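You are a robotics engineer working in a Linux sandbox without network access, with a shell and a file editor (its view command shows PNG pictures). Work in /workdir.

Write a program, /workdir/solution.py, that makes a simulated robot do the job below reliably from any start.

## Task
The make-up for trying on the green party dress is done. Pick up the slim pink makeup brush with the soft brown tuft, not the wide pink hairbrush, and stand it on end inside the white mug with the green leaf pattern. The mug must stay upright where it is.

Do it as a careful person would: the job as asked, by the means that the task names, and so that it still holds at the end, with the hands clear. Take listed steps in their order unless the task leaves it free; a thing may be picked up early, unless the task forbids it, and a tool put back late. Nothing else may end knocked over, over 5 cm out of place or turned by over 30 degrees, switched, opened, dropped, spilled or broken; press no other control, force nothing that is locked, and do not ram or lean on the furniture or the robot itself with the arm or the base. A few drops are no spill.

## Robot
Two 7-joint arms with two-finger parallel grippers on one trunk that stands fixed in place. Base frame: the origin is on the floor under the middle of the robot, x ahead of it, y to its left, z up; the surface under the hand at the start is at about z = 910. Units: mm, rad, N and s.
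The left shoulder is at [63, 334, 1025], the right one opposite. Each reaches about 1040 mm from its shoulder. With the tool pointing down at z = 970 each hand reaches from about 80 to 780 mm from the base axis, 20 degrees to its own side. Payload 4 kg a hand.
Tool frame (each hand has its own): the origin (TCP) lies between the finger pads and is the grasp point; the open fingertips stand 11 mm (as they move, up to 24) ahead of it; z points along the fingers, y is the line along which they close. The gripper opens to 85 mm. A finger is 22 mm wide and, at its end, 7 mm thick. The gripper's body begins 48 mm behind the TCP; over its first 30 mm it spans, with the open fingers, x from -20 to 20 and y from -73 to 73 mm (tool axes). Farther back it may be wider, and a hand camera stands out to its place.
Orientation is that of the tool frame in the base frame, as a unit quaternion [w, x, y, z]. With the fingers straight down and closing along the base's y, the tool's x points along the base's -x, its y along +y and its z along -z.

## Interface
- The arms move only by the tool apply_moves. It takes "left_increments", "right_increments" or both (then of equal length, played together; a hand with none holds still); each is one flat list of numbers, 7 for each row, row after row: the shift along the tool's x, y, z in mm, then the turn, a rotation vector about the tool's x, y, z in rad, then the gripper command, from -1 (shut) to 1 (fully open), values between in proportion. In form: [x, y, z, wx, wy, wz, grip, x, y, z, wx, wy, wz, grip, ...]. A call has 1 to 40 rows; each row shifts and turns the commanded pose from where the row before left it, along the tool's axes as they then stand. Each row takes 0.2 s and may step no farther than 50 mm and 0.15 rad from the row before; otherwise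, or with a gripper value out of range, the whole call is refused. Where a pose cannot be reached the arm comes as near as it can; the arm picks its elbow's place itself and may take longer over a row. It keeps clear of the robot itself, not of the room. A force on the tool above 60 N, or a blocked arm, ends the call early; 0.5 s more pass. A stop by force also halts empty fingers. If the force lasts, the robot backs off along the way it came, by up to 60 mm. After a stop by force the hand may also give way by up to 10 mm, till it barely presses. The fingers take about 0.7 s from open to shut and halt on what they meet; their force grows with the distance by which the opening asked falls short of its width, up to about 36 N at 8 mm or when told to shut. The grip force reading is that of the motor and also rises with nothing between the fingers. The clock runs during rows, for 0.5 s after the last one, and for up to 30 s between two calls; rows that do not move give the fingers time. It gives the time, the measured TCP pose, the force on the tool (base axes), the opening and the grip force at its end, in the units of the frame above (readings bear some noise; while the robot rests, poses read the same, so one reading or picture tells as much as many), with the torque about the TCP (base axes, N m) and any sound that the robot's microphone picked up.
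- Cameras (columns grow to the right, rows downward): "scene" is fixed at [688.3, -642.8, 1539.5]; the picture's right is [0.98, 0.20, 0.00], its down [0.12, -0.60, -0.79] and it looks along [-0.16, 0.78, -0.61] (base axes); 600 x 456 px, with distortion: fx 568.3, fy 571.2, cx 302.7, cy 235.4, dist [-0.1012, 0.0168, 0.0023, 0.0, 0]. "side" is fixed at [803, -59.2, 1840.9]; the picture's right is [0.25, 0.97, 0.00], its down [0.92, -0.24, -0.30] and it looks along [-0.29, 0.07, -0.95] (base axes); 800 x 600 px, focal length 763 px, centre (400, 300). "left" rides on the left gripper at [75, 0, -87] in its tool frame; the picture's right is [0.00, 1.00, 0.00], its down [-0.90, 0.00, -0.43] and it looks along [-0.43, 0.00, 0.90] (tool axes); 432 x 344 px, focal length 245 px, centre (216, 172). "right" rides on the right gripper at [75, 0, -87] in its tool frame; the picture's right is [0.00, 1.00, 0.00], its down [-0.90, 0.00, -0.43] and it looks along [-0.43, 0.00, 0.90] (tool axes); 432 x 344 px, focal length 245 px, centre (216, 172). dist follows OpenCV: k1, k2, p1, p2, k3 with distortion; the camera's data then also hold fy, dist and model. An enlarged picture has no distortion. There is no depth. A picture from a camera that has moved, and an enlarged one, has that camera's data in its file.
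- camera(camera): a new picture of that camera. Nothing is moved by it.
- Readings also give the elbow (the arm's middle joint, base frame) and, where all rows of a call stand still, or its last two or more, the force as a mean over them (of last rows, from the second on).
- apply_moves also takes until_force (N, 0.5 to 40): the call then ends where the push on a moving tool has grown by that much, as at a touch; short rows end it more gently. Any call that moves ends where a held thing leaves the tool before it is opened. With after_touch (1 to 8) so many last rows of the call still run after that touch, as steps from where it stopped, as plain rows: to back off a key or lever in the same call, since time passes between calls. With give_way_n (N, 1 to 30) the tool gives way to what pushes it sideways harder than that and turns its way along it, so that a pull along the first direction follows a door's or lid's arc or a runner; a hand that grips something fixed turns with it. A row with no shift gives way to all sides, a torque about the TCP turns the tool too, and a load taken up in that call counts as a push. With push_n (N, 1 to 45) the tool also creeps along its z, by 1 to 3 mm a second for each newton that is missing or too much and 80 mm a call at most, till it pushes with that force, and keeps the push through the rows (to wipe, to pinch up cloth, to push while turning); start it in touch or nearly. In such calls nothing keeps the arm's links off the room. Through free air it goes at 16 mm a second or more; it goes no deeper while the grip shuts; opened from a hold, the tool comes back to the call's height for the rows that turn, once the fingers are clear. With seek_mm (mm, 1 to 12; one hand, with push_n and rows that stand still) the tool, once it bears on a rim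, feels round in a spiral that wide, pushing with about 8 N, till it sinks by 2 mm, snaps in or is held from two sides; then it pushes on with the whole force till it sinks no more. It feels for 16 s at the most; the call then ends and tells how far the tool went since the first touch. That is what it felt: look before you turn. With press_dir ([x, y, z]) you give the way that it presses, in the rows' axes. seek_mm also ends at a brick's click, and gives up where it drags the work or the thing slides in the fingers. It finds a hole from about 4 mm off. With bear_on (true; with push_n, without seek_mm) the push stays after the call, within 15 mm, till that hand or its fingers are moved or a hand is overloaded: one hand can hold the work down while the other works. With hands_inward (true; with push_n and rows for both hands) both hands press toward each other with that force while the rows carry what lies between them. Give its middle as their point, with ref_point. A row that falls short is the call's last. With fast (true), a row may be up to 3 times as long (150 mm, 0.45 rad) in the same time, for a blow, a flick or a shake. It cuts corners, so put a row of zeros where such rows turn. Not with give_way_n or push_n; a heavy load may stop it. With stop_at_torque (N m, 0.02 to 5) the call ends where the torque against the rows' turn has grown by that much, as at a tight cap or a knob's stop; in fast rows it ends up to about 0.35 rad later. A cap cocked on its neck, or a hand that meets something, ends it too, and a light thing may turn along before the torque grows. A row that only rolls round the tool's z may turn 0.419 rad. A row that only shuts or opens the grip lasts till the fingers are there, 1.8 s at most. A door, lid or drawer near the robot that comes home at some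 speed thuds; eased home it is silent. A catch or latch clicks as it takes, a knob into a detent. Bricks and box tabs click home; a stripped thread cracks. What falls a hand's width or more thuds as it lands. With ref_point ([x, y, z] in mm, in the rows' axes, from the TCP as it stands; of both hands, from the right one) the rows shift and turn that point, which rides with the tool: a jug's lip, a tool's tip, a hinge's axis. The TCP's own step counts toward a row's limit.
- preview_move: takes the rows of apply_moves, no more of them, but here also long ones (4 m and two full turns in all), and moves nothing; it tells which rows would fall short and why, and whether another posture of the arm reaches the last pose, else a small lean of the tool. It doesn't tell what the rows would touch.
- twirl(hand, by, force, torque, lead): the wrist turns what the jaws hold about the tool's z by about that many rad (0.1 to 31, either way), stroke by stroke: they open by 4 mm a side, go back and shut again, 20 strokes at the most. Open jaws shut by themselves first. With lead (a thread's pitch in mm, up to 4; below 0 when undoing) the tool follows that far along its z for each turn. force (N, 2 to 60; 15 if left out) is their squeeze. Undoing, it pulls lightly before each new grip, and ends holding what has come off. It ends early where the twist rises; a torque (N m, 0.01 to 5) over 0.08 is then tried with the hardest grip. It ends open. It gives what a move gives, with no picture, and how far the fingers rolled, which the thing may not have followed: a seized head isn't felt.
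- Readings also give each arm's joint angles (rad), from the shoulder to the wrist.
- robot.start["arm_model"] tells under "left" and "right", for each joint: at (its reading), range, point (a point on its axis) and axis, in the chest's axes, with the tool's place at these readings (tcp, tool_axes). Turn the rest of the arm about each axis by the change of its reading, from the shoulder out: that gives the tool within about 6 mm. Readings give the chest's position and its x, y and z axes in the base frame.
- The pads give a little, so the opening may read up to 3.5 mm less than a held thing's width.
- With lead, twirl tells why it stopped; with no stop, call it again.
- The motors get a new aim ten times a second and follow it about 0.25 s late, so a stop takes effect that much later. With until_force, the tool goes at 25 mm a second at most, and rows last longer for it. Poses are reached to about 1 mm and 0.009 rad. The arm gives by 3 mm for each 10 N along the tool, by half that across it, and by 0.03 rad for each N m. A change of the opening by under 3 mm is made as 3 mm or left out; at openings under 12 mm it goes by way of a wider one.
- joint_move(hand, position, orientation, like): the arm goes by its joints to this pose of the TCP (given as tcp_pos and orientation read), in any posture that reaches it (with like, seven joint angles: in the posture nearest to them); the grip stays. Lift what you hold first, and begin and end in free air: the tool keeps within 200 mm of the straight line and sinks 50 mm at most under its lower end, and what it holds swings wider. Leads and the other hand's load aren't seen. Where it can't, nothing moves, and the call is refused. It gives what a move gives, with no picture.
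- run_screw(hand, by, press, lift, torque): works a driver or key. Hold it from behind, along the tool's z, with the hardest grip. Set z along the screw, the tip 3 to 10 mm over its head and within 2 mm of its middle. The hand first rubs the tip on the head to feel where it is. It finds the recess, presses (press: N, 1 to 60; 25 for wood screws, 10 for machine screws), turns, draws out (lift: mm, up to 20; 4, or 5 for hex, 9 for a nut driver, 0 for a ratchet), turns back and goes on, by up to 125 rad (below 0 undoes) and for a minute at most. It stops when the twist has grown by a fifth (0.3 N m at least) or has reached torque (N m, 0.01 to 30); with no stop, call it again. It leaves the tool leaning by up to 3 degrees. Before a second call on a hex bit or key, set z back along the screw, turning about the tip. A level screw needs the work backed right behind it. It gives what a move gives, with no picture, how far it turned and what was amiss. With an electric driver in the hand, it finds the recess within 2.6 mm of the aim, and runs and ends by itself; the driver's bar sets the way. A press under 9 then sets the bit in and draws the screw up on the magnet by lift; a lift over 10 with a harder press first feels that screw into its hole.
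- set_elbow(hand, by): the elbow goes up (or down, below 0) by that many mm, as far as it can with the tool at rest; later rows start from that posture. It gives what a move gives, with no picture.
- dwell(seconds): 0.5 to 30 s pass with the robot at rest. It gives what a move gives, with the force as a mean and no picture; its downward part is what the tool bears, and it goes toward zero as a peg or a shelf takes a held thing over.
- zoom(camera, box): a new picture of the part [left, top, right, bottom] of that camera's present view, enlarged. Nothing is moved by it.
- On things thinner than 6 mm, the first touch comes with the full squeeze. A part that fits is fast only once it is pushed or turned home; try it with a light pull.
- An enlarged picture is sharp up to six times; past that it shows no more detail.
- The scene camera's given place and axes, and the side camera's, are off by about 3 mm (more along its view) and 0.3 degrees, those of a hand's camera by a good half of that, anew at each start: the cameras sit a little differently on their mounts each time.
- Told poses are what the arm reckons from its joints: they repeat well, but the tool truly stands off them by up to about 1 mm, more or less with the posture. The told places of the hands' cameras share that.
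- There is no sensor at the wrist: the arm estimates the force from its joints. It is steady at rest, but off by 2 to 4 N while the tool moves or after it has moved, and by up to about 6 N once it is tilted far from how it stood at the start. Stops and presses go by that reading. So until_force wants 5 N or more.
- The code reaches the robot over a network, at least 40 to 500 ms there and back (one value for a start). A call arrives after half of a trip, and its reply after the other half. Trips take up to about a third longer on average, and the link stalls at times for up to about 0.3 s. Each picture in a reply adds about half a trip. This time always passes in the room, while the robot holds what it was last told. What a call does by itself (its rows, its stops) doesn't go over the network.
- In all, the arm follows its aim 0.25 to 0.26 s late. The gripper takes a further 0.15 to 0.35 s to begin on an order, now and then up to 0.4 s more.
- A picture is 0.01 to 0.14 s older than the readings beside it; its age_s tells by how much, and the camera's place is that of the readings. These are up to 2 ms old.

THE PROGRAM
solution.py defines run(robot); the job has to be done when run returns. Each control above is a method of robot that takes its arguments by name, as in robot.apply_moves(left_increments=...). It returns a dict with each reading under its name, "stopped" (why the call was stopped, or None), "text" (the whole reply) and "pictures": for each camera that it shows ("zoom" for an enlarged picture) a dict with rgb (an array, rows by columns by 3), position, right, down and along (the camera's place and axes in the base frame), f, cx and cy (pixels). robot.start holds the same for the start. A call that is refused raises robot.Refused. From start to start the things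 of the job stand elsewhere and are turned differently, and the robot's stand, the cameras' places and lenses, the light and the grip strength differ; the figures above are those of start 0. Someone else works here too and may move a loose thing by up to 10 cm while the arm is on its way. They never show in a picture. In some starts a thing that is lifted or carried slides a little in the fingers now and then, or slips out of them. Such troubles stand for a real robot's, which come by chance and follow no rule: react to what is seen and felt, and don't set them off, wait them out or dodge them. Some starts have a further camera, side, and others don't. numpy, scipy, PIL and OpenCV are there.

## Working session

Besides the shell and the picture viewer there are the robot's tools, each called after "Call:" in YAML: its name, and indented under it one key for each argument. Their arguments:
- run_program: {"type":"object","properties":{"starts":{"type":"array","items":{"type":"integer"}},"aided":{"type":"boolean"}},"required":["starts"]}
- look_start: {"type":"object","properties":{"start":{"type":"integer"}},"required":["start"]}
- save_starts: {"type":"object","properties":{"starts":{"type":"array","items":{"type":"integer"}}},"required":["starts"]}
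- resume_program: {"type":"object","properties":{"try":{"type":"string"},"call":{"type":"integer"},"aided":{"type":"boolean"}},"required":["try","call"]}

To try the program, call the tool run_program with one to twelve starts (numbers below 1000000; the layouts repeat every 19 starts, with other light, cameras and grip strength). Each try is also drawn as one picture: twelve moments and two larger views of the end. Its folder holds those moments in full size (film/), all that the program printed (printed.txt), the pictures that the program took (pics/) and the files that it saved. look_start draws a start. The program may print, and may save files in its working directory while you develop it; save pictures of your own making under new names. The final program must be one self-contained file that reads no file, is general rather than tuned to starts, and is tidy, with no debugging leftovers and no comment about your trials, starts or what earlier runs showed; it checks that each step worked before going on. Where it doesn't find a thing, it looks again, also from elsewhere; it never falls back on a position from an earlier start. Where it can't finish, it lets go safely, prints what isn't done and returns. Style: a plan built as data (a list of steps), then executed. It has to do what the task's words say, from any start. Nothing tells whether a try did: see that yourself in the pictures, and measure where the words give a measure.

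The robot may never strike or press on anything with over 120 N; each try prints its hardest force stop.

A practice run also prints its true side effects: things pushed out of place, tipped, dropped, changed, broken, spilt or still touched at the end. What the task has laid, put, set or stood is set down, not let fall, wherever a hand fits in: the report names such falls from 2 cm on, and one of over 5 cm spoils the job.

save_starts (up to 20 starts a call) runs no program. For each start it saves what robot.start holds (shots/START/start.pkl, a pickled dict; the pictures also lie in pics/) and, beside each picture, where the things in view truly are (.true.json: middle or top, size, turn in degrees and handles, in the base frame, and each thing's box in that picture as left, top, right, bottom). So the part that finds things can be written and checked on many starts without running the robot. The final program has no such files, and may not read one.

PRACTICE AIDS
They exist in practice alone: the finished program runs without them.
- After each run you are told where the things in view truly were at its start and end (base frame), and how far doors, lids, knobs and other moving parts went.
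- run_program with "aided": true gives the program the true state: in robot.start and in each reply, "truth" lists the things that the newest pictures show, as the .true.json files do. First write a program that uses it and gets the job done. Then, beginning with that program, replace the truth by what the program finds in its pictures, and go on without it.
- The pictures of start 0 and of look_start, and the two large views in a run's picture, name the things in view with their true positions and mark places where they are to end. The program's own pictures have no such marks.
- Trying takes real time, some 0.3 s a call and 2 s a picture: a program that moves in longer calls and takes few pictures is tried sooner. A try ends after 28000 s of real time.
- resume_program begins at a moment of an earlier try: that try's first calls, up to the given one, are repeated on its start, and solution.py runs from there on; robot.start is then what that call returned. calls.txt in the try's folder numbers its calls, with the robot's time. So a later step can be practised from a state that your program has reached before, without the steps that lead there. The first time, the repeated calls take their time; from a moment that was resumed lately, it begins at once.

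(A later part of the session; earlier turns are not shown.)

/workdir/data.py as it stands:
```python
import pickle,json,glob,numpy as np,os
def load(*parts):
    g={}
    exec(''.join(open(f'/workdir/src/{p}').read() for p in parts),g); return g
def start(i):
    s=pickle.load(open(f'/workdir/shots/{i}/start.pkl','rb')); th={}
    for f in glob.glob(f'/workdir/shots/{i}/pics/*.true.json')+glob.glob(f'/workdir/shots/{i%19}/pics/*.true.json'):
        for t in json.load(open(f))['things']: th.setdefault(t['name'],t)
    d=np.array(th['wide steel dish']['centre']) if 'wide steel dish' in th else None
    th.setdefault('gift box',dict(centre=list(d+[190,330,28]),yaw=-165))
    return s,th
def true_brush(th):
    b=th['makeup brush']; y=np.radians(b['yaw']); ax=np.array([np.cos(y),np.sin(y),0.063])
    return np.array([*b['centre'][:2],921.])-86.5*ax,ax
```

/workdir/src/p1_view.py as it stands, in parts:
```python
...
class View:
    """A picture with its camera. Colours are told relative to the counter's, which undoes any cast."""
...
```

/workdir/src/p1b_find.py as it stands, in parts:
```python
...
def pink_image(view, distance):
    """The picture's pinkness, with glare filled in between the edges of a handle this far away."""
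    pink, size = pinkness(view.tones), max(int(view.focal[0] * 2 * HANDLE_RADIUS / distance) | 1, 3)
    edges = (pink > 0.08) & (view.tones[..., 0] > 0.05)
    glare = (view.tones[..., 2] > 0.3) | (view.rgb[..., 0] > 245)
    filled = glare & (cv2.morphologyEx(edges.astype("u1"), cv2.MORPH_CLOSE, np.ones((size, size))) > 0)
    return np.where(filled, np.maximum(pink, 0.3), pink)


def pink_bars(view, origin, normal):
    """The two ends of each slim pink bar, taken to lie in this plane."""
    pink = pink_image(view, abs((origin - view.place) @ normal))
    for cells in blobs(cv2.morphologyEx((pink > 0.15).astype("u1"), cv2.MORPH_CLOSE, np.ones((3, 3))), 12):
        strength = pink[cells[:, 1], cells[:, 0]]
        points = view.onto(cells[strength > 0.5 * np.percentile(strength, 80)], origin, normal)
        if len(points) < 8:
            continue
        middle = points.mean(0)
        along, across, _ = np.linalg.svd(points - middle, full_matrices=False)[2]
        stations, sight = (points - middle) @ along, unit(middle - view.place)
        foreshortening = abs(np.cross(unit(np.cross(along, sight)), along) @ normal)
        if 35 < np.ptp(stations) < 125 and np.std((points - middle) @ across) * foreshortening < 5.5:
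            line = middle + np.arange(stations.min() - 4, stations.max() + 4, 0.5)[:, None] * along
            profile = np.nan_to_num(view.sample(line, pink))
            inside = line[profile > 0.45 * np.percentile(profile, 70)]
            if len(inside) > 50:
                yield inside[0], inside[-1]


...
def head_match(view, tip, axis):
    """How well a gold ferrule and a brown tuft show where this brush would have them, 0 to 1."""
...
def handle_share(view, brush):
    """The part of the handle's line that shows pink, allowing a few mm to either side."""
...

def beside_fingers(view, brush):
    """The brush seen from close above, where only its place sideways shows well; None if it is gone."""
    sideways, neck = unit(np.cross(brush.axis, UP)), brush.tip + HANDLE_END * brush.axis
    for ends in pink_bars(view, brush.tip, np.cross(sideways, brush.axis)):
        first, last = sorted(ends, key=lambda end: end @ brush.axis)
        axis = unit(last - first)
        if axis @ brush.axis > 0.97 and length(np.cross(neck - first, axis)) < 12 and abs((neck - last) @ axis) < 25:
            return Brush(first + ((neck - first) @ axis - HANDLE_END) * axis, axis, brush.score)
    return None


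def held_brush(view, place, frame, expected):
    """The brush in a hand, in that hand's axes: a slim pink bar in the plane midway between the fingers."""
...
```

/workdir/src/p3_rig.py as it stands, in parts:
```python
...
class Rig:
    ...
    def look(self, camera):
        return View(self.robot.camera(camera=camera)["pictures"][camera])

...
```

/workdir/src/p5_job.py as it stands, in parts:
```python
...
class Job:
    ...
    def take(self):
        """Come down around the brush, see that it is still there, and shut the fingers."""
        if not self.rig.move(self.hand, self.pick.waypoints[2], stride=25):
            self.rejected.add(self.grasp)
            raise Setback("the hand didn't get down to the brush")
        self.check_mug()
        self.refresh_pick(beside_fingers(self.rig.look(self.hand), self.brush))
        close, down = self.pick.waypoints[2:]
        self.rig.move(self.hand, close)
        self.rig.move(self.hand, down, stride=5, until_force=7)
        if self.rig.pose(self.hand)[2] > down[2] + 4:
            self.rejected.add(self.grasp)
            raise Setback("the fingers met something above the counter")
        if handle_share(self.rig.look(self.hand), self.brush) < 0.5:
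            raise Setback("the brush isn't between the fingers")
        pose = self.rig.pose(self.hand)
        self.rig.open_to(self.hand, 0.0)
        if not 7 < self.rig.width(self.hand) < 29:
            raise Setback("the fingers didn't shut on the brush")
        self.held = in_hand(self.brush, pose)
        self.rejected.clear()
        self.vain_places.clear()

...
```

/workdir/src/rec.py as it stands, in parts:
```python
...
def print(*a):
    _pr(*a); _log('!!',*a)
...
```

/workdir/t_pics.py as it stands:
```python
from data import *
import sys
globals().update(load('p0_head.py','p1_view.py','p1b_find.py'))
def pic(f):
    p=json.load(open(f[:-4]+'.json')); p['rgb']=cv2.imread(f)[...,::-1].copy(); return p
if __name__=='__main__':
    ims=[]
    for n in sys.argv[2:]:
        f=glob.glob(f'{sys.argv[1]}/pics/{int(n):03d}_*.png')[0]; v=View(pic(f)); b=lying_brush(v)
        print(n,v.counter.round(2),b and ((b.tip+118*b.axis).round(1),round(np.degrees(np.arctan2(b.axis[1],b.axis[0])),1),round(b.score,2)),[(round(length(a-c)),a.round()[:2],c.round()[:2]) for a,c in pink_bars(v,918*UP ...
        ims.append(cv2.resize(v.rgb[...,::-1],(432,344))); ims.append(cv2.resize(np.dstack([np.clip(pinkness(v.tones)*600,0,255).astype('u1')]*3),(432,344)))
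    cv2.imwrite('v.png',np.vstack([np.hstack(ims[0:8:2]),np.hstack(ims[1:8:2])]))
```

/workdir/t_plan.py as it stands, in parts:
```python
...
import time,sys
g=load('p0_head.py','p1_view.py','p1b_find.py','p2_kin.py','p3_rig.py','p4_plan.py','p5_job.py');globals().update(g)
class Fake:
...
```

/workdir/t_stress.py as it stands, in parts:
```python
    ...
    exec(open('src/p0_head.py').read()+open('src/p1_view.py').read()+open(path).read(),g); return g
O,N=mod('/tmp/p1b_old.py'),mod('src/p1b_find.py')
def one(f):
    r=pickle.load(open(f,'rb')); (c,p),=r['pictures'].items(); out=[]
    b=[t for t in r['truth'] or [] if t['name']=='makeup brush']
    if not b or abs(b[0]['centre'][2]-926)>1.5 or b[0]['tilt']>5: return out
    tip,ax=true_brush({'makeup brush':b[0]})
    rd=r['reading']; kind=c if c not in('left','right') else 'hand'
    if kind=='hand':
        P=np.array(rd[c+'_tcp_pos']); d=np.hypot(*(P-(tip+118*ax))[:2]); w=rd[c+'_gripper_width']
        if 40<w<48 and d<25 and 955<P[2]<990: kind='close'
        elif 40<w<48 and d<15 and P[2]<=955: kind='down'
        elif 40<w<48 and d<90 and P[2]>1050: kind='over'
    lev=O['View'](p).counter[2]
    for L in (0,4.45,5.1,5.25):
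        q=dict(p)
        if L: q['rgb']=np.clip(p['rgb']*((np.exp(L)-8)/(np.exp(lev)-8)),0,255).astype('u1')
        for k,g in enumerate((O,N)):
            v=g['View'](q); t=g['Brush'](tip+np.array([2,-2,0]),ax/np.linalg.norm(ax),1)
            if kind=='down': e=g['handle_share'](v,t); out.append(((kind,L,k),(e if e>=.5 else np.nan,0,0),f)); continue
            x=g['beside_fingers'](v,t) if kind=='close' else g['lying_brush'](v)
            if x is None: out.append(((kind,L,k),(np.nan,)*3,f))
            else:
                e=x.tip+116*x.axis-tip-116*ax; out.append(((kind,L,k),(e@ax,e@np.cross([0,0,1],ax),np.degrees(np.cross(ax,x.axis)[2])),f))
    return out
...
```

View /workdir/v.png

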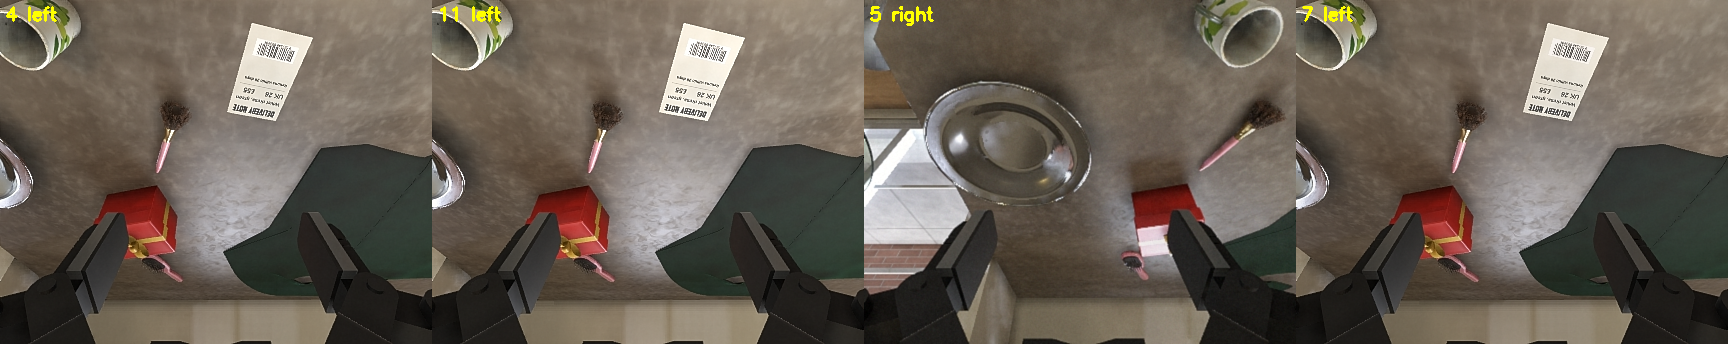

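```bash
cd /workdir && python3 - <<'E'
def sub(p,*pairs):
    p='/workdir/src/'+p; s=open(p).read()
    for a,b in pairs:
        assert s.count(a)==1,(p,a); s=s.replace(a,b)
    open(p,'w').write(s)
sub('p1b_find.py',('''axis, brush.score)
    return None


def held_brush''','''axis, brush.score)
    return brush if head_match(view, brush.tip, brush.axis) > 0.5 else None


def held_brush'''),
('''    edges = (pink > 0.08) & (view.tones[..., 0] > 0.05)''','''    edges = (pink > 0.08) & (view.tones[..., 0] > 0.03)'''),
('''def beside_fingers''','''def still_there(view, brush):
    """Whether the brush's handle or its head shows where it is thought to lie."""
    return max(handle_share(view, brush), head_match(view, brush.tip, brush.axis)) > 0.45


def beside_fingers'''))
sub('p5_job.py',('''        if handle_share(self.rig.look(self.hand), self.brush) < 0.5:''','''        if not still_there(self.rig.look(self.hand), self.brush):'''))
s=open('/workdir/t_stress.py').read()
s=s.replace("e=g['handle_share'](v,t); out.append(((kind,L,k),(e if e>=.5 else np.nan,0,0),f)); continue","e=g['still_there'](v,t) if k else g['handle_share'](v,t); out.append(((kind,L,k),(e if e>=.5 else np.nan,0,0),f)); continue")
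s=s.replace("            x=g['beside_fingers']","""            if kind=='close' and k:
                for nm,d in(('neg side',20*np.cross([0,0,1],ax)),('neg side',-20*np.cross([0,0,1],ax)),('neg along',35*ax*[1,1,0]),('neg along',-35*ax*[1,1,0]),('neg along',70*ax*[1,1,0]),('neg along',-70*ax*[1,1,0])):
                    out.append(((nm,L,k),(0,0,0) if g['beside_fingers'](v,t._replace(tip=t.tip+d)) else (np.nan,)*3,f))
            x=g['beside_fingers']""")
open('/workdir/t_stress.py','w').write(s)
E
python3 t_stress.py 2>/dev/null | grep -v ", 4.45,\|scene\|side'"; python3 t_stress.py 2>/dev/null | grep "neg side"
```

```text
bad ('hand', 5.25, 1) [498. 146. -29.] runs/010_start15/005_camera.pkl
bad ('over', 5.25, 1) [nan nan nan] runs/010_start16/015_camera.pkl
bad ('over', 5.25, 1) [nan nan nan] runs/010_start16/016_camera.pkl
bad ('close', 5.1, 1) [nan nan nan] runs/011_start27/017_camera.pkl
bad ('close', 5.25, 1) [nan nan nan] runs/011_start27/017_camera.pkl
bad ('down', 5.25, 1) [nan  0.  0.] runs/011_start27/066_camera.pkl
bad ('over', 5.25, 1) [nan nan nan] runs/011_start37/015_camera.pkl
bad ('down', 5.1, 1) [nan  0.  0.] runs/012_start21/020_camera.pkl
bad ('down', 5.25, 1) [nan  0.  0.] runs/012_start21/020_camera.pkl
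bad ('close', 0, 1) [nan nan nan] runs/012_start27/018_camera.pkl
bad ('close', 5.1, 1) [nan nan nan] runs/012_start27/018_camera.pkl
bad ('down', 5.25, 1) [nan  0.  0.] runs/012_start27/021_camera.pkl
bad ('down', 5.1, 1) [nan  0.  0.] runs/012_start27/057_camera.pkl
bad ('down', 5.25, 1) [nan  0.  0.] runs/012_start27/057_camera.pkl
bad ('close', 5.1, 1) [nan nan nan] runs/012_start27/082_camera.pkl
bad ('close', 5.25, 1) [nan nan nan] runs/012_start27/082_camera.pkl
bad ('down', 5.25, 1) [nan  0.  0.] runs/012_start27/085_camera.pkl
bad ('over', 5.25, 1) [nan nan nan] runs/012_start35/015_camera.pkl
bad ('hand', 0, 1) [-449.   22.   -3.] runs/012_start44/004_camera.pkl
bad ('hand', 5.25, 1) [-448.   22.   -3.] runs/012_start44/004_camera.pkl
bad ('hand', 5.1, 1) [-449.   21.   -4.] runs/012_start44/011_camera.pkl
bad ('hand', 5.25, 1) [-449.   21.   -4.] runs/012_start44/011_camera.pkl
bad ('over', 5.25, 1) [nan nan nan] runs/012_start50/049_camera.pkl
bad ('over', 5.25, 1) [nan nan nan] runs/012_start50/050_camera.pkl
('close', 0, 0) 44 found 44 [ 0.2  0.8 -0.3] [1.8 1.4 0.4] max [2.9 3.1 1.3]
('close', 0, 1) 44 found 43 [ 0.3  1.  -0.3] [1.8 1.3 0.4] max [2.9 3.1 1.3]
('close', 5.1, 0) 44 found 43 [ 0.2  0.8 -0.3] [1.8 1.3 0.4] max [2.9 3.  1.2]
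('close', 5.1, 1) 44 found 41 [ 0.3  0.9 -0.3] [1.9 1.2 0.5] max [2.9 3.  1.6]
('close', 5.25, 0) 44 found 43 [ 0.2  1.3 -0.7] [1.8 3.9 2.1] max [ 2.9 10.3  5.3]
('close', 5.25, 1) 44 found 42 [ 0.3  0.8 -0.7] [1.9 1.6 1.5] max [2.9 6.5 6.1]
('down', 0, 0) 37 found 37 [1. 0. 0.] [0. 0. 0.] max [1. 0. 0.]
('down', 0, 1) 37 found 37 [1. 0. 0.] [0. 0. 0.] max [1 0 0]
('down', 5.1, 0) 37 found 35 [1. 0. 0.] [0.1 0.  0. ] max [1. 0. 0.]
('down', 5.1, 1) 37 found 35 [1. 0. 0.] [0. 0. 0.] max [1. 0. 0.]
('down', 5.25, 0) 37 found 26 [0.9 0.  0. ] [0.1 0.  0. ] max [1. 0. 0.]
('down', 5.25, 1) 37 found 32 [1. 0. 0.] [0. 0. 0.] max [1. 0. 0.]
('hand', 0, 0) 384 found 152 [-4.5  0.5 -0.2] [36.3  3.7  1.2] max [448.7  22.1   4.9]
('hand', 0, 1) 384 found 152 [-3.8  0.6 -0.3] [36.3  3.4  1.1] max [448.7  22.1   4.9]
('hand', 5.1, 0) 384 found 153 [-1.8  0.1 -0.3] [3.4 4.9 1.5] max [14.1 13.   9.8]
('hand', 5.1, 1) 384 found 153 [-4.1  0.5 -0.3] [36.2  4.   1.3] max [448.9  21.    5.4]
('hand', 5.25, 0) 384 found 131 [-5.5  0.6 -0.7] [70.4 14.6  3.1] max [497.8 145.6  29.6]
('hand', 5.25, 1) 384 found 148 [-4.3  1.8 -0.4] [66.2 12.8  2.9] max [497.6 145.9  29.5]
('neg along', 0, 1) 176 found 9 [0. 0. 0.] [0. 0. 0.] max [0. 0. 0.]
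('neg along', 5.1, 1) 176 found 9 [0. 0. 0.] [0. 0. 0.] max [0. 0. 0.]
('neg along', 5.25, 1) 176 found 9 [0. 0. 0.] [0. 0. 0.] max [0. 0. 0.]
('over', 0, 0) 113 found 113 [-0.7  0.1 -0.4] [1.2 1.6 0.6] max [3.1 4.5 3.5]
('over', 0, 1) 113 found 113 [-0.1  0.2 -0.3] [1.4 1.5 0.5] max [3.3 4.6 1.6]
('over', 5.1, 0) 113 found 108 [-1.  -0.3 -0.4] [1.7 2.3 0.9] max [12.7  8.5  3.7]
('over', 5.1, 1) 113 found 113 [-0.2  0.2 -0.3] [1.4 1.5 0.5] max [3.3 4.3 1.6]
('over', 5.25, 0) 113 found 67 [-2.1 -2.4 -0.9] [3.6 5.1 1.5] max [15.  10.5  5. ]
('over', 5.25, 1) 113 found 107 [-1.   0.1 -0.3] [2.9 1.4 0.6] max [14.6  4.3  2.9]
('neg side', 0, 1) 88 found 10 [0. 0. 0.] [0. 0. 0.] max [0. 0. 0.]
('neg side', 4.45, 1) 88 found 10 [0. 0. 0.] [0. 0. 0.] max [0. 0. 0.]
('neg side', 5.1, 1) 88 found 9 [0. 0. 0.] [0. 0. 0.] max [0. 0. 0.]
('neg side', 5.25, 1) 88 found 11 [0. 0. 0.] [0. 0. 0.] max [0. 0. 0.]
```

```bash
cd /workdir && cat > t_v.py <<'E'
from t_pics import *
A=[];B=[];C=[]
for f,L in(('012_start27/018',0),('012_start21/017',0),('012_start21/020',5.1),('012_start27/057',5.1),('009_start2/041',0),('012_start50/049',5.25)):
    (c,p),=pickle.load(open(f'runs/{f}_camera.pkl','rb'))['pictures'].items(); lev=View(p).counter[2]
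    if L: p['rgb']=np.clip(p['rgb']*((np.exp(L)-8)/(np.exp(lev)-8)),0,255).astype('u1')
    v=View(p); g=lambda x:np.dstack([np.clip(x*600,0,255).astype('u1')]*3); s=np.s_[120:344,150:280]
    A.append(v.rgb[...,::-1][s]); B.append(g(pink_image(v,v.place[2]-918))[s]); C.append(g(v.tones[...,0]+.1)[s]); print(f,v.counter.round(2),v.tones[230,204:228:2].round(2).T.astype(float).round(2).tolist())
cv2.imwrite('v.png',cv2.resize(np.vstack([np.hstack(x) for x in(A,B,C)]),None,fx=2,fy=1.4))
E
python3 t_v.py
```

```text
012_start27/018 [ 0.07 -0.11  4.76] [[-0.1, -0.1, 0.09, 0.27, 0.11, -0.07, -0.07, -0.07, 0.05, 0.23, 0.15, -0.03], [0.18, 0.17, 0.2, 0.22, 0.18, 0.11, 0.11, 0.11, 0.16, 0.18, 0.16, 0.17], [0.39, 0.38, 0.22, 0.27, 0.53, 0.81, 0.81, 0.81, 0.73, 0.47, 0.44, 0.48]]
012_start21/017 [ 0.07 -0.07  4.84] [[-0.07, -0.07, -0.07, -0.07, -0.07, -0.06, -0.05, -0.04, -0.06, -0.06, -0.06, -0.06], [0.12, 0.13, 0.13, 0.13, 0.12, 0.12, 0.13, 0.13, 0.13, 0.13, 0.13, 0.12], [0.67, 0.64, 0.63, 0.64, 0.66, 0.66, 0.64, 0.59, 0.57, 0.54, 0.54, 0.53]]
012_start21/020 [ 0.08 -0.07  5.07] [[-0.08, 0.06, 0.12, 0.06, -0.06, -0.08, 0.01, 0.06, 0.09, 0.09, 0.09, 0.12], [0.07, 0.11, -0.05, -0.11, -0.02, 0.07, -0.04, -0.09, -0.15, -0.16, -0.15, -0.01], [0.5, 0.17, -0.03, 0.16, 0.45, 0.5, 0.3, 0.22, 0.15, 0.08, -0.09, -0.14]]
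012_start27/057 [ 0.09 -0.14  5.07] [[0.24, 0.37, 0.32, -0.05, -0.09, -0.09, -0.09, -0.09, -0.09, -0.09, -0.09, -0.06], [-0.24, -0.25, -0.22, 0.08, 0.14, 0.14, 0.14, 0.14, 0.14, 0.14, 0.14, -0.13], [-0.27, -0.25, -0.07, 0.44, 0.51, 0.51, 0.51, 0.51, 0.51, 0.51, 0.51, 0.39]]
009_start2/041 [ 0.1  -0.08  4.98] [[-0.07, -0.07, -0.07, -0.07, -0.07, -0.04, -0.03, -0.04, -0.06, -0.07, -0.07, -0.07], [0.12, 0.12, 0.13, 0.12, 0.11, 0.11, 0.12, 0.12, 0.13, 0.12, 0.12, 0.12], [0.53, 0.54, 0.55, 0.57, 0.58, 0.55, 0.56, 0.52, 0.52, 0.54, 0.56, 0.57]]
012_start50/049 [ 0.1  -0.13  5.19] [[0.05, 0.05, 0.05, 0.05, 0.05, 0.06, 0.05, 0.06, 0.06, 0.05, 0.05, 0.05], [-0.06, -0.06, -0.07, -0.07, -0.07, -0.07, -0.07, -0.06, -0.07, -0.07, -0.06, -0.07], [-0.38, -0.39, -0.41, -0.44, -0.45, -0.47, -0.45, -0.44, -0.42, -0.39, -0.37, -0.36]]
```

View /workdir/v.png

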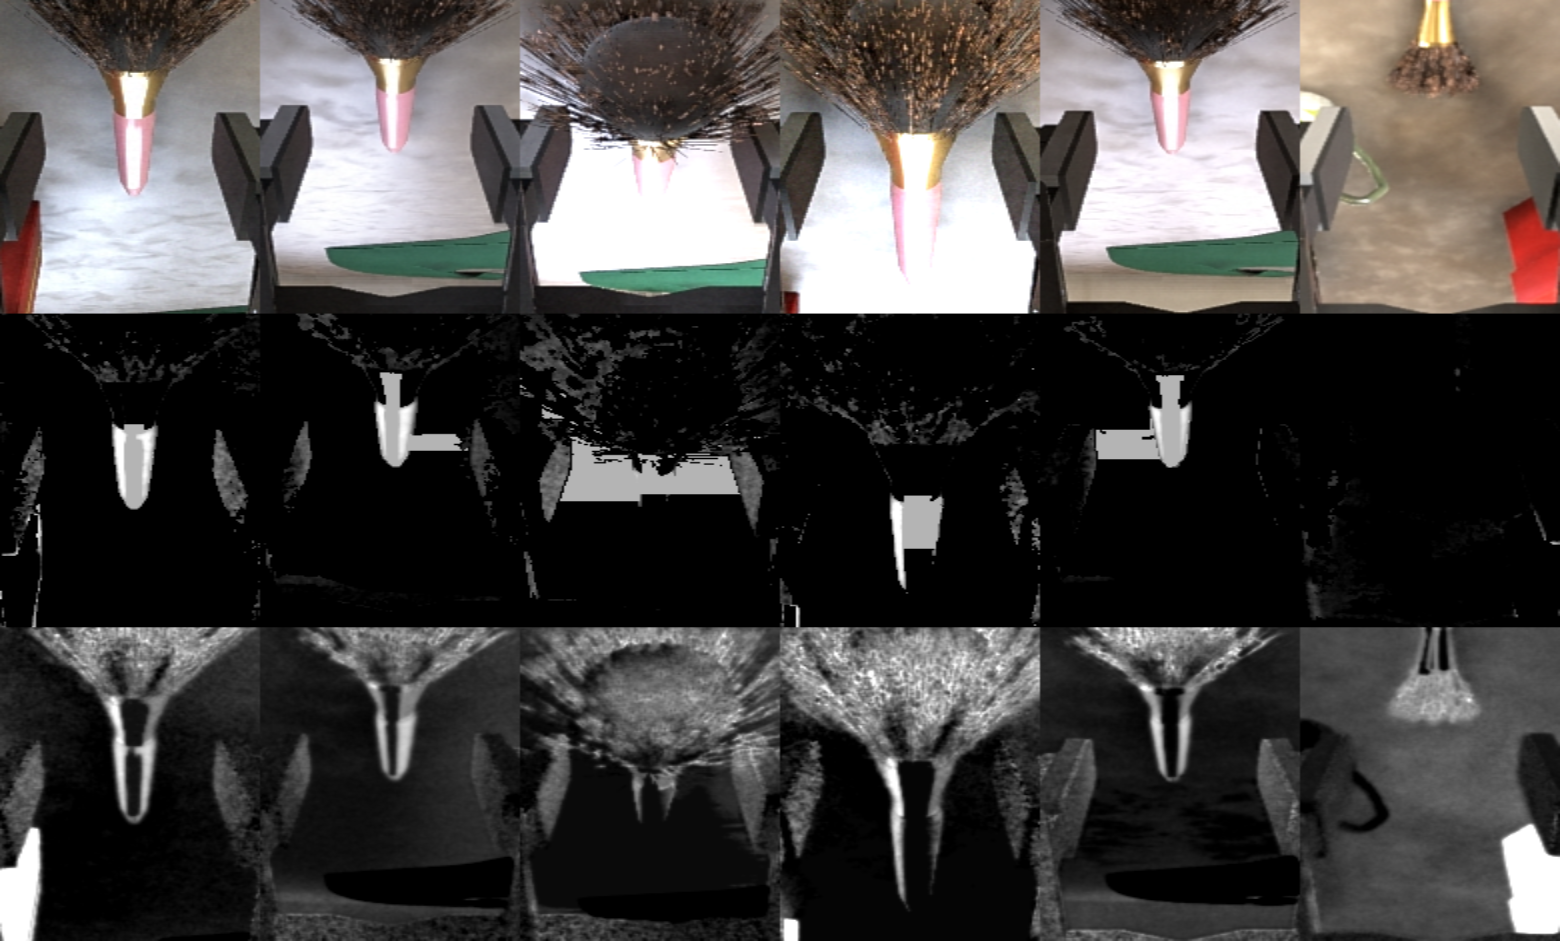

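```bash
cd /workdir && python3 - <<'E'
def sub(p,*pairs):
    p='/workdir/src/'+p; s=open(p).read()
    for a,b in pairs:
        assert s.count(a)==1,(p,a); s=s.replace(a,b)
    open(p,'w').write(s)
sub('p1b_find.py',('''    return brush if head_match(view, brush.tip, brush.axis) > 0.5 else None
''','''    return None
'''),
('''    edges = (pink > 0.08) & (view.tones[..., 0] > 0.03)''','''    edges = (pink > 0.08) & (view.tones[..., 0] > 0.02) & (view.tones[..., 2] > -0.1)'''),
('35 < np.ptp(stations) < 125','35 < np.ptp(stations) < 145'),
('''def still_there(view, brush):
    """Whether the brush's handle or its head shows where it is thought to lie."""
    return max(handle_share(view, brush), head_match(view, brush.tip, brush.axis)) > 0.45


''',''))
sub('p5_job.py',('''        if not still_there(self.rig.look(self.hand), self.brush):''','''        if handle_share(self.rig.look(self.hand), self.brush) < 0.3:'''))
s=open('/workdir/t_stress.py').read()
s=s.replace("e=g['still_there'](v,t) if k else g['handle_share'](v,t); out.append(((kind,L,k),(e if e>=.5 else np.nan,0,0),f)); continue",
"e=g['handle_share'](v,t); out.append(((kind,L,k),(e if e>=(.3 if k else .5) else np.nan,0,0),f)); out+=[(('neg down',L,k),(0,0,0) if g['handle_share'](v,t._replace(tip=t.tip+d*np.cross([0,0,1],ax)))>=.3 else (np.nan,)*3,f) for d in(-18,18,40)]; continue")
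open('/workdir/t_stress.py','w').write(s)
E
python3 t_stress.py 2>/dev/null | grep -v ", 4.45,"
```

```text
bad ('over', 5.25, 1) [nan nan nan] runs/007_start1/017_camera.pkl
bad ('hand', 5.25, 1) [498. 146. -29.] runs/010_start15/005_camera.pkl
bad ('over', 5.25, 1) [nan nan nan] runs/010_start16/015_camera.pkl
bad ('over', 5.25, 1) [nan nan nan] runs/010_start16/016_camera.pkl
bad ('down', 5.25, 1) [nan  0.  0.] runs/011_start27/066_camera.pkl
bad ('over', 5.25, 1) [nan nan nan] runs/011_start37/015_camera.pkl
bad ('down', 5.25, 1) [nan  0.  0.] runs/012_start21/020_camera.pkl
bad ('down', 5.25, 1) [nan  0.  0.] runs/012_start27/021_camera.pkl
bad ('down', 5.25, 1) [nan  0.  0.] runs/012_start27/057_camera.pkl
bad ('down', 5.25, 1) [nan  0.  0.] runs/012_start27/085_camera.pkl
bad ('hand', 0, 1) [-449.   22.   -3.] runs/012_start44/004_camera.pkl
bad ('hand', 5.25, 1) [-448.   22.   -3.] runs/012_start44/004_camera.pkl
bad ('hand', 5.1, 1) [-449.   21.   -4.] runs/012_start44/011_camera.pkl
bad ('hand', 5.25, 1) [-449.   21.   -4.] runs/012_start44/011_camera.pkl
bad ('over', 5.25, 1) [nan nan nan] runs/012_start50/049_camera.pkl
bad ('over', 5.25, 1) [nan nan nan] runs/012_start50/050_camera.pkl
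('close', 0, 0) 44 found 44 [ 0.2  0.8 -0.3] [1.8 1.4 0.4] max [2.9 3.1 1.3]
('close', 0, 1) 44 found 44 [ 0.2  0.9 -0.3] [1.8 1.4 0.4] max [2.9 3.1 1.3]
('close', 5.1, 0) 44 found 43 [ 0.2  0.8 -0.3] [1.8 1.3 0.4] max [2.9 3.  1.2]
('close', 5.1, 1) 44 found 44 [ 0.2  0.8 -0.4] [1.8 1.3 0.4] max [2.9 3.  1.2]
('close', 5.25, 0) 44 found 43 [ 0.2  1.3 -0.7] [1.8 3.9 2.1] max [ 2.9 10.3  5.3]
('close', 5.25, 1) 44 found 44 [ 0.2  0.3 -1.4] [1.9 1.7 2.2] max [2.9 5.1 6.1]
('down', 0, 0) 37 found 37 [1. 0. 0.] [0. 0. 0.] max [1. 0. 0.]
('down', 0, 1) 37 found 37 [1. 0. 0.] [0. 0. 0.] max [1. 0. 0.]
('down', 5.1, 0) 37 found 35 [1. 0. 0.] [0.1 0.  0. ] max [1. 0. 0.]
('down', 5.1, 1) 37 found 37 [1. 0. 0.] [0.1 0.  0. ] max [1. 0. 0.]
('down', 5.25, 0) 37 found 26 [0.9 0.  0. ] [0.1 0.  0. ] max [1. 0. 0.]
('down', 5.25, 1) 37 found 32 [1. 0. 0.] [0. 0. 0.] max [1. 0. 0.]
('hand', 0, 0) 384 found 152 [-4.5  0.5 -0.2] [36.3  3.7  1.2] max [448.7  22.1   4.9]
('hand', 0, 1) 384 found 153 [-3.8  0.6 -0.4] [36.2  3.3  1.2] max [448.7  22.1   4.9]
('hand', 5.1, 0) 384 found 153 [-1.8  0.1 -0.3] [3.4 4.9 1.5] max [14.1 13.   9.8]
('hand', 5.1, 1) 384 found 152 [-4.2  0.5 -0.3] [36.3  3.8  1.2] max [448.9  21.    5.4]
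('hand', 5.25, 0) 384 found 131 [-5.5  0.6 -0.7] [70.4 14.6  3.1] max [497.8 145.6  29.6]
('hand', 5.25, 1) 384 found 145 [-4.5  1.6 -0.4] [66.9 12.9  2.8] max [497.6 145.9  29.5]
('neg along', 0, 1) 176 found 6 [0. 0. 0.] [0. 0. 0.] max [0. 0. 0.]
('neg along', 5.1, 1) 176 found 5 [0. 0. 0.] [0. 0. 0.] max [0. 0. 0.]
('neg along', 5.25, 1) 176 found 5 [0. 0. 0.] [0. 0. 0.] max [0. 0. 0.]
('neg down', 0, 0) 111 found 1 [0. 0. 0.] [0. 0. 0.] max [0. 0. 0.]
('neg down', 0, 1) 111 found 1 [0. 0. 0.] [0. 0. 0.] max [0. 0. 0.]
('neg down', 5.1, 0) 111 found 1 [0. 0. 0.] [0. 0. 0.] max [0. 0. 0.]
('neg down', 5.1, 1) 111 found 1 [0. 0. 0.] [0. 0. 0.] max [0. 0. 0.]
('neg down', 5.25, 0) 111 found 1 [0. 0. 0.] [0. 0. 0.] max [0. 0. 0.]
('neg down', 5.25, 1) 111 found 1 [0. 0. 0.] [0. 0. 0.] max [0. 0. 0.]
('neg side', 0, 1) 88 found 13 [0. 0. 0.] [0. 0. 0.] max [0. 0. 0.]
('neg side', 5.1, 1) 88 found 13 [0. 0. 0.] [0. 0. 0.] max [0. 0. 0.]
('neg side', 5.25, 1) 88 found 14 [0. 0. 0.] [0. 0. 0.] max [0. 0. 0.]
('over', 0, 0) 113 found 113 [-0.7  0.1 -0.4] [1.2 1.6 0.6] max [3.1 4.5 3.5]
('over', 0, 1) 113 found 113 [-0.2  0.2 -0.3] [1.3 1.5 0.5] max [3.3 4.6 1.6]
('over', 5.1, 0) 113 found 108 [-1.  -0.3 -0.4] [1.7 2.3 0.9] max [12.7  8.5  3.7]
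('over', 5.1, 1) 113 found 113 [-0.2  0.2 -0.3] [1.3 1.5 0.5] max [3.3 4.3 1.6]
('over', 5.25, 0) 113 found 67 [-2.1 -2.4 -0.9] [3.6 5.1 1.5] max [15.  10.5  5. ]
('over', 5.25, 1) 113 found 107 [-1.2  0.2 -0.3] [3.1 1.4 0.6] max [14.5  4.2  2.5]
('scene', 0, 0) 88 found 82 [-2.5  1.6  0. ] [3.7 2.5 0.6] max [13.5  6.8  1.7]
('scene', 0, 1) 88 found 82 [-2.   1.5  0. ] [3.8 2.5 0.5] max [13.5  6.7  1.4]
('scene', 5.1, 0) 88 found 79 [-3.4  2.1  0.2] [3.8 3.8 1.1] max [13.5 12.8  3.8]
('scene', 5.1, 1) 88 found 81 [-2.7  1.6  0.1] [3.6 2.5 0.6] max [13.5  6.8  2.5]
('scene', 5.25, 0) 88 found 76 [-4.4  1.7  0.1] [4.5 5.7 1.6] max [20.  15.8  5.7]
('scene', 5.25, 1) 88 found 81 [-3.6  1.5  0.1] [3.9 2.6 0.7] max [15.   6.7  3.9]
('side', 0, 0) 74 found 73 [-2.9 -1.4 -0.2] [2.8 3.  0.5] max [9.1 7.8 2.1]
('side', 0, 1) 74 found 73 [-2.7 -1.4 -0.3] [2.9 3.  0.4] max [9.2 7.7 1.5]
('side', 5.1, 0) 74 found 69 [-3.3 -1.6 -0.3] [3.1 3.1 1. ] max [10.7  8.1  3.3]
('side', 5.1, 1) 74 found 73 [-2.7 -1.4 -0.3] [2.9 3.  0.4] max [10.   7.9  1.5]
('side', 5.25, 0) 74 found 56 [-4.1 -3.4 -1.2] [3.5 4.  1. ] max [18.  10.1  4.4]
('side', 5.25, 1) 74 found 72 [-4.1 -1.4 -0.3] [3.7 3.  0.4] max [12.9  8.   1.5]
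```

```bash
cd /workdir && ls && cat build.sh && wc -l src/* solution.py && cmp solution.py good_v1.py && echo same
```

```text
__pycache__
base.py
build.sh
data.py
good_v1.py
held_data.py
inj.py
m_scene_0.png
m_scene_1.png
m_scene_2.png
m_side_0.png
m_side_1.png
m_side_2.png
m_side_3.png
mont.py
pics
rand.txt
runs
sheet.py
shots
solution.py
src
start0
stats.py
summ.py
t0.py
t1.py
t_expo.py
t_find.py
t_glare.py
t_held.py
t_lay.py
t_park.py
t_pics.py
t_plan.py
t_rand.py
t_spots.py
t_stress.py
t_v.py
tab.py
v.png
cd /workdir/src
P="p0_head.py p1_view.py p1b_find.py p2_kin.py p3_rig.py p4_plan.py p5_job.py"
if [ "$1" = dev ]; then cat $P rec.py dev_tail.py > ../solution.py; else cat $P > ../solution.py; fi
python3 -m py_compile ../solution.py && wc -l ../solution.py
    23 src/dev_tail.py
    42 src/inject.py
    57 src/p0_head.py
    59 src/p1_view.py
   269 src/p1b_find.py
   134 src/p2_kin.py
   105 src/p3_rig.py
   203 src/p4_plan.py
   449 src/p5_job.py
    48 src/probe2.py
    28 src/rec.py
  1269 solution.py
  2686 total
same
```

```bash
cd /workdir && cat src/p0_head.py src/p1_view.py
```

```text
"""Stand the pink makeup brush, tuft up, in the white mug with the green leaves.

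One hand takes the brush by its gold ferrule, swings it upright and lowers it until it rests on
the mug's floor. The other hand's camera watches the mug and the brush's tip meanwhile.
A hand's pose is (x, y, z, yaw, tilt): yaw is the heading of the tool's x, tilt swings the fingers
from straight down toward that heading. Lengths are in mm, angles in rad.
"""
from collections import namedtuple
from contextlib import suppress
from itertools import product

import cv2
import numpy as np
from scipy.spatial.transform import Rotation
from scipy.stats import theilslopes

HANDS = ("left", "right")
OTHER = {"left": "right", "right": "left"}
UP = np.array([0.0, 0.0, 1.0])
TABLE_Z = 910.0
WORK_AREA = ((150.0, 1000.0), (-650.0, 600.0))

# The brush, measured from the tip of its handle.
HANDLE_END, FERRULE_END, BRUSH_END = 97.0, 131.0, 174.0
HANDLE_RADIUS = 6.3
LYING_TIP_Z, LYING_SLOPE = TABLE_Z + 5.0, 0.068

RIM_Z, RIM_RADIUS, MUG_FLOOR_Z = TABLE_Z + 100.0, 27.4, TABLE_Z + 6.0
BOX_HALF, BOX_TOP, BOW_TOP = 70.0, TABLE_Z + 100.0, TABLE_Z + 125.0
DISH_RADIUS, DISH_TOP = 146.0, TABLE_Z + 39.0

Brush = namedtuple("Brush", "tip axis score")
Prism = namedtuple("Prism", "centre yaw half rounding top")


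def heading(angle):
    """Level unit vectors at these angles."""
    return np.stack([np.cos(angle), np.sin(angle), np.zeros_like(angle, dtype=float)], -1)


def wrap(angle):
    return (angle + np.pi) % (2 * np.pi) - np.pi


def likeliest(scored):
    """The thing with the highest score among pairs (score, thing)."""
    return max(scored, key=lambda pair: pair[0])[1]


def length(vectors):
    return np.linalg.norm(vectors, axis=-1)


def unit(vectors):
    return vectors / np.maximum(length(vectors), 1e-9)[..., None]


# ---------------------------------------------------------------- seeing

class View:
    """A picture with its camera. Colours are told relative to the counter's, which undoes any cast."""

    def __init__(self, picture, counter=None):
        self.rgb = np.asarray(picture["rgb"])
        self.size = np.array(self.rgb.shape[1::-1])
        self.place = np.array(picture["position"], float)
        self.axes = np.array([picture["right"], picture["down"], picture["along"]], float)
        self.focal = np.array([picture["f"], picture.get("fy", picture["f"])])
        self.middle = np.array([picture["cx"], picture["cy"]])
        self.lens = np.array(picture.get("dist", np.zeros(5)), float)
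        red, green, blue = np.moveaxis(np.log(cv2.GaussianBlur(self.rgb.astype("f4"), (0, 0), 0.6) + 8), -1, 0)
        tones = np.dstack([red - green, blue - green, (red + green + blue) / 3])
        self.counter = self.counter_tone(tones) if counter is None else counter
        self.tones = tones - self.counter

    def counter_tone(self, tones):
        rows, columns = np.mgrid[:tones.shape[0]:4, :tones.shape[1]:4].reshape(2, -1)
        tones = tones[rows, columns]
        greyish = (np.abs(tones[:, :2]).max(-1) < 0.45) & (tones[:, 2] > np.log(62))
        chosen = greyish & in_work_area(self.onto(np.c_[columns, rows], TABLE_Z * UP, UP))
        return np.median(tones[chosen] if chosen.sum() > 200 else tones, axis=0)

    def onto(self, cells, origin, normal):
        """Where the rays through picture cells (column, row) meet a plane."""
        flat = (cells + 0.5 - self.middle) / self.focal
        flat = cv2.undistortPoints(flat[:, None], np.eye(3), self.lens)[:, 0]
        rays = np.c_[flat, np.ones(len(flat))] @ self.axes
        depth = (origin - self.place) @ normal / (rays @ normal + 1e-9)
        return self.place + rays * np.where(depth > 0, depth, 1e6)[:, None]

    def project(self, points):
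        """Pixels of these points, and which of them lie in the picture."""
        local = (points - self.place) @ self.axes.T
        x, y = np.moveaxis(local[..., :2] / np.maximum(local[..., 2:], 1.0), -1, 0)
        k1, k2, p1, p2, k3 = self.lens
        r2 = np.minimum(x * x + y * y, 1.5)
        gain = 1 + r2 * (k1 + r2 * (k2 + r2 * k3))
        pixels = self.middle + self.focal * np.stack([x * gain + 2 * p1 * x * y + p2 * (r2 + 2 * x * x),
                                                      y * gain + 2 * p2 * x * y + p1 * (r2 + 2 * y * y)], -1)
        return pixels, (local[..., 2] > 20) & ((pixels > 1) & (pixels < self.size - 1)).all(-1)

    def sample(self, points, image=None):
        """Tones (redness, blueness, brightness) or another image at points; NaN out of view."""
        pixels, seen = self.project(points)
        pixels = np.where(seen[..., None], pixels - 0.5, 0).astype("f4").reshape(-1, points.shape[-2], 2)
        image = self.tones if image is None else image.astype("f4")
        values = cv2.remap(image, pixels, None, cv2.INTER_LINEAR).reshape(seen.shape + image.shape[2:])
        values[~seen] = np.nan
        return values


def in_work_area(points):
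    (near, far), (right, left) = WORK_AREA
    return (points[..., 0] > near) & (points[..., 0] < far) & (points[..., 1] > right) & (points[..., 1] < left)
```

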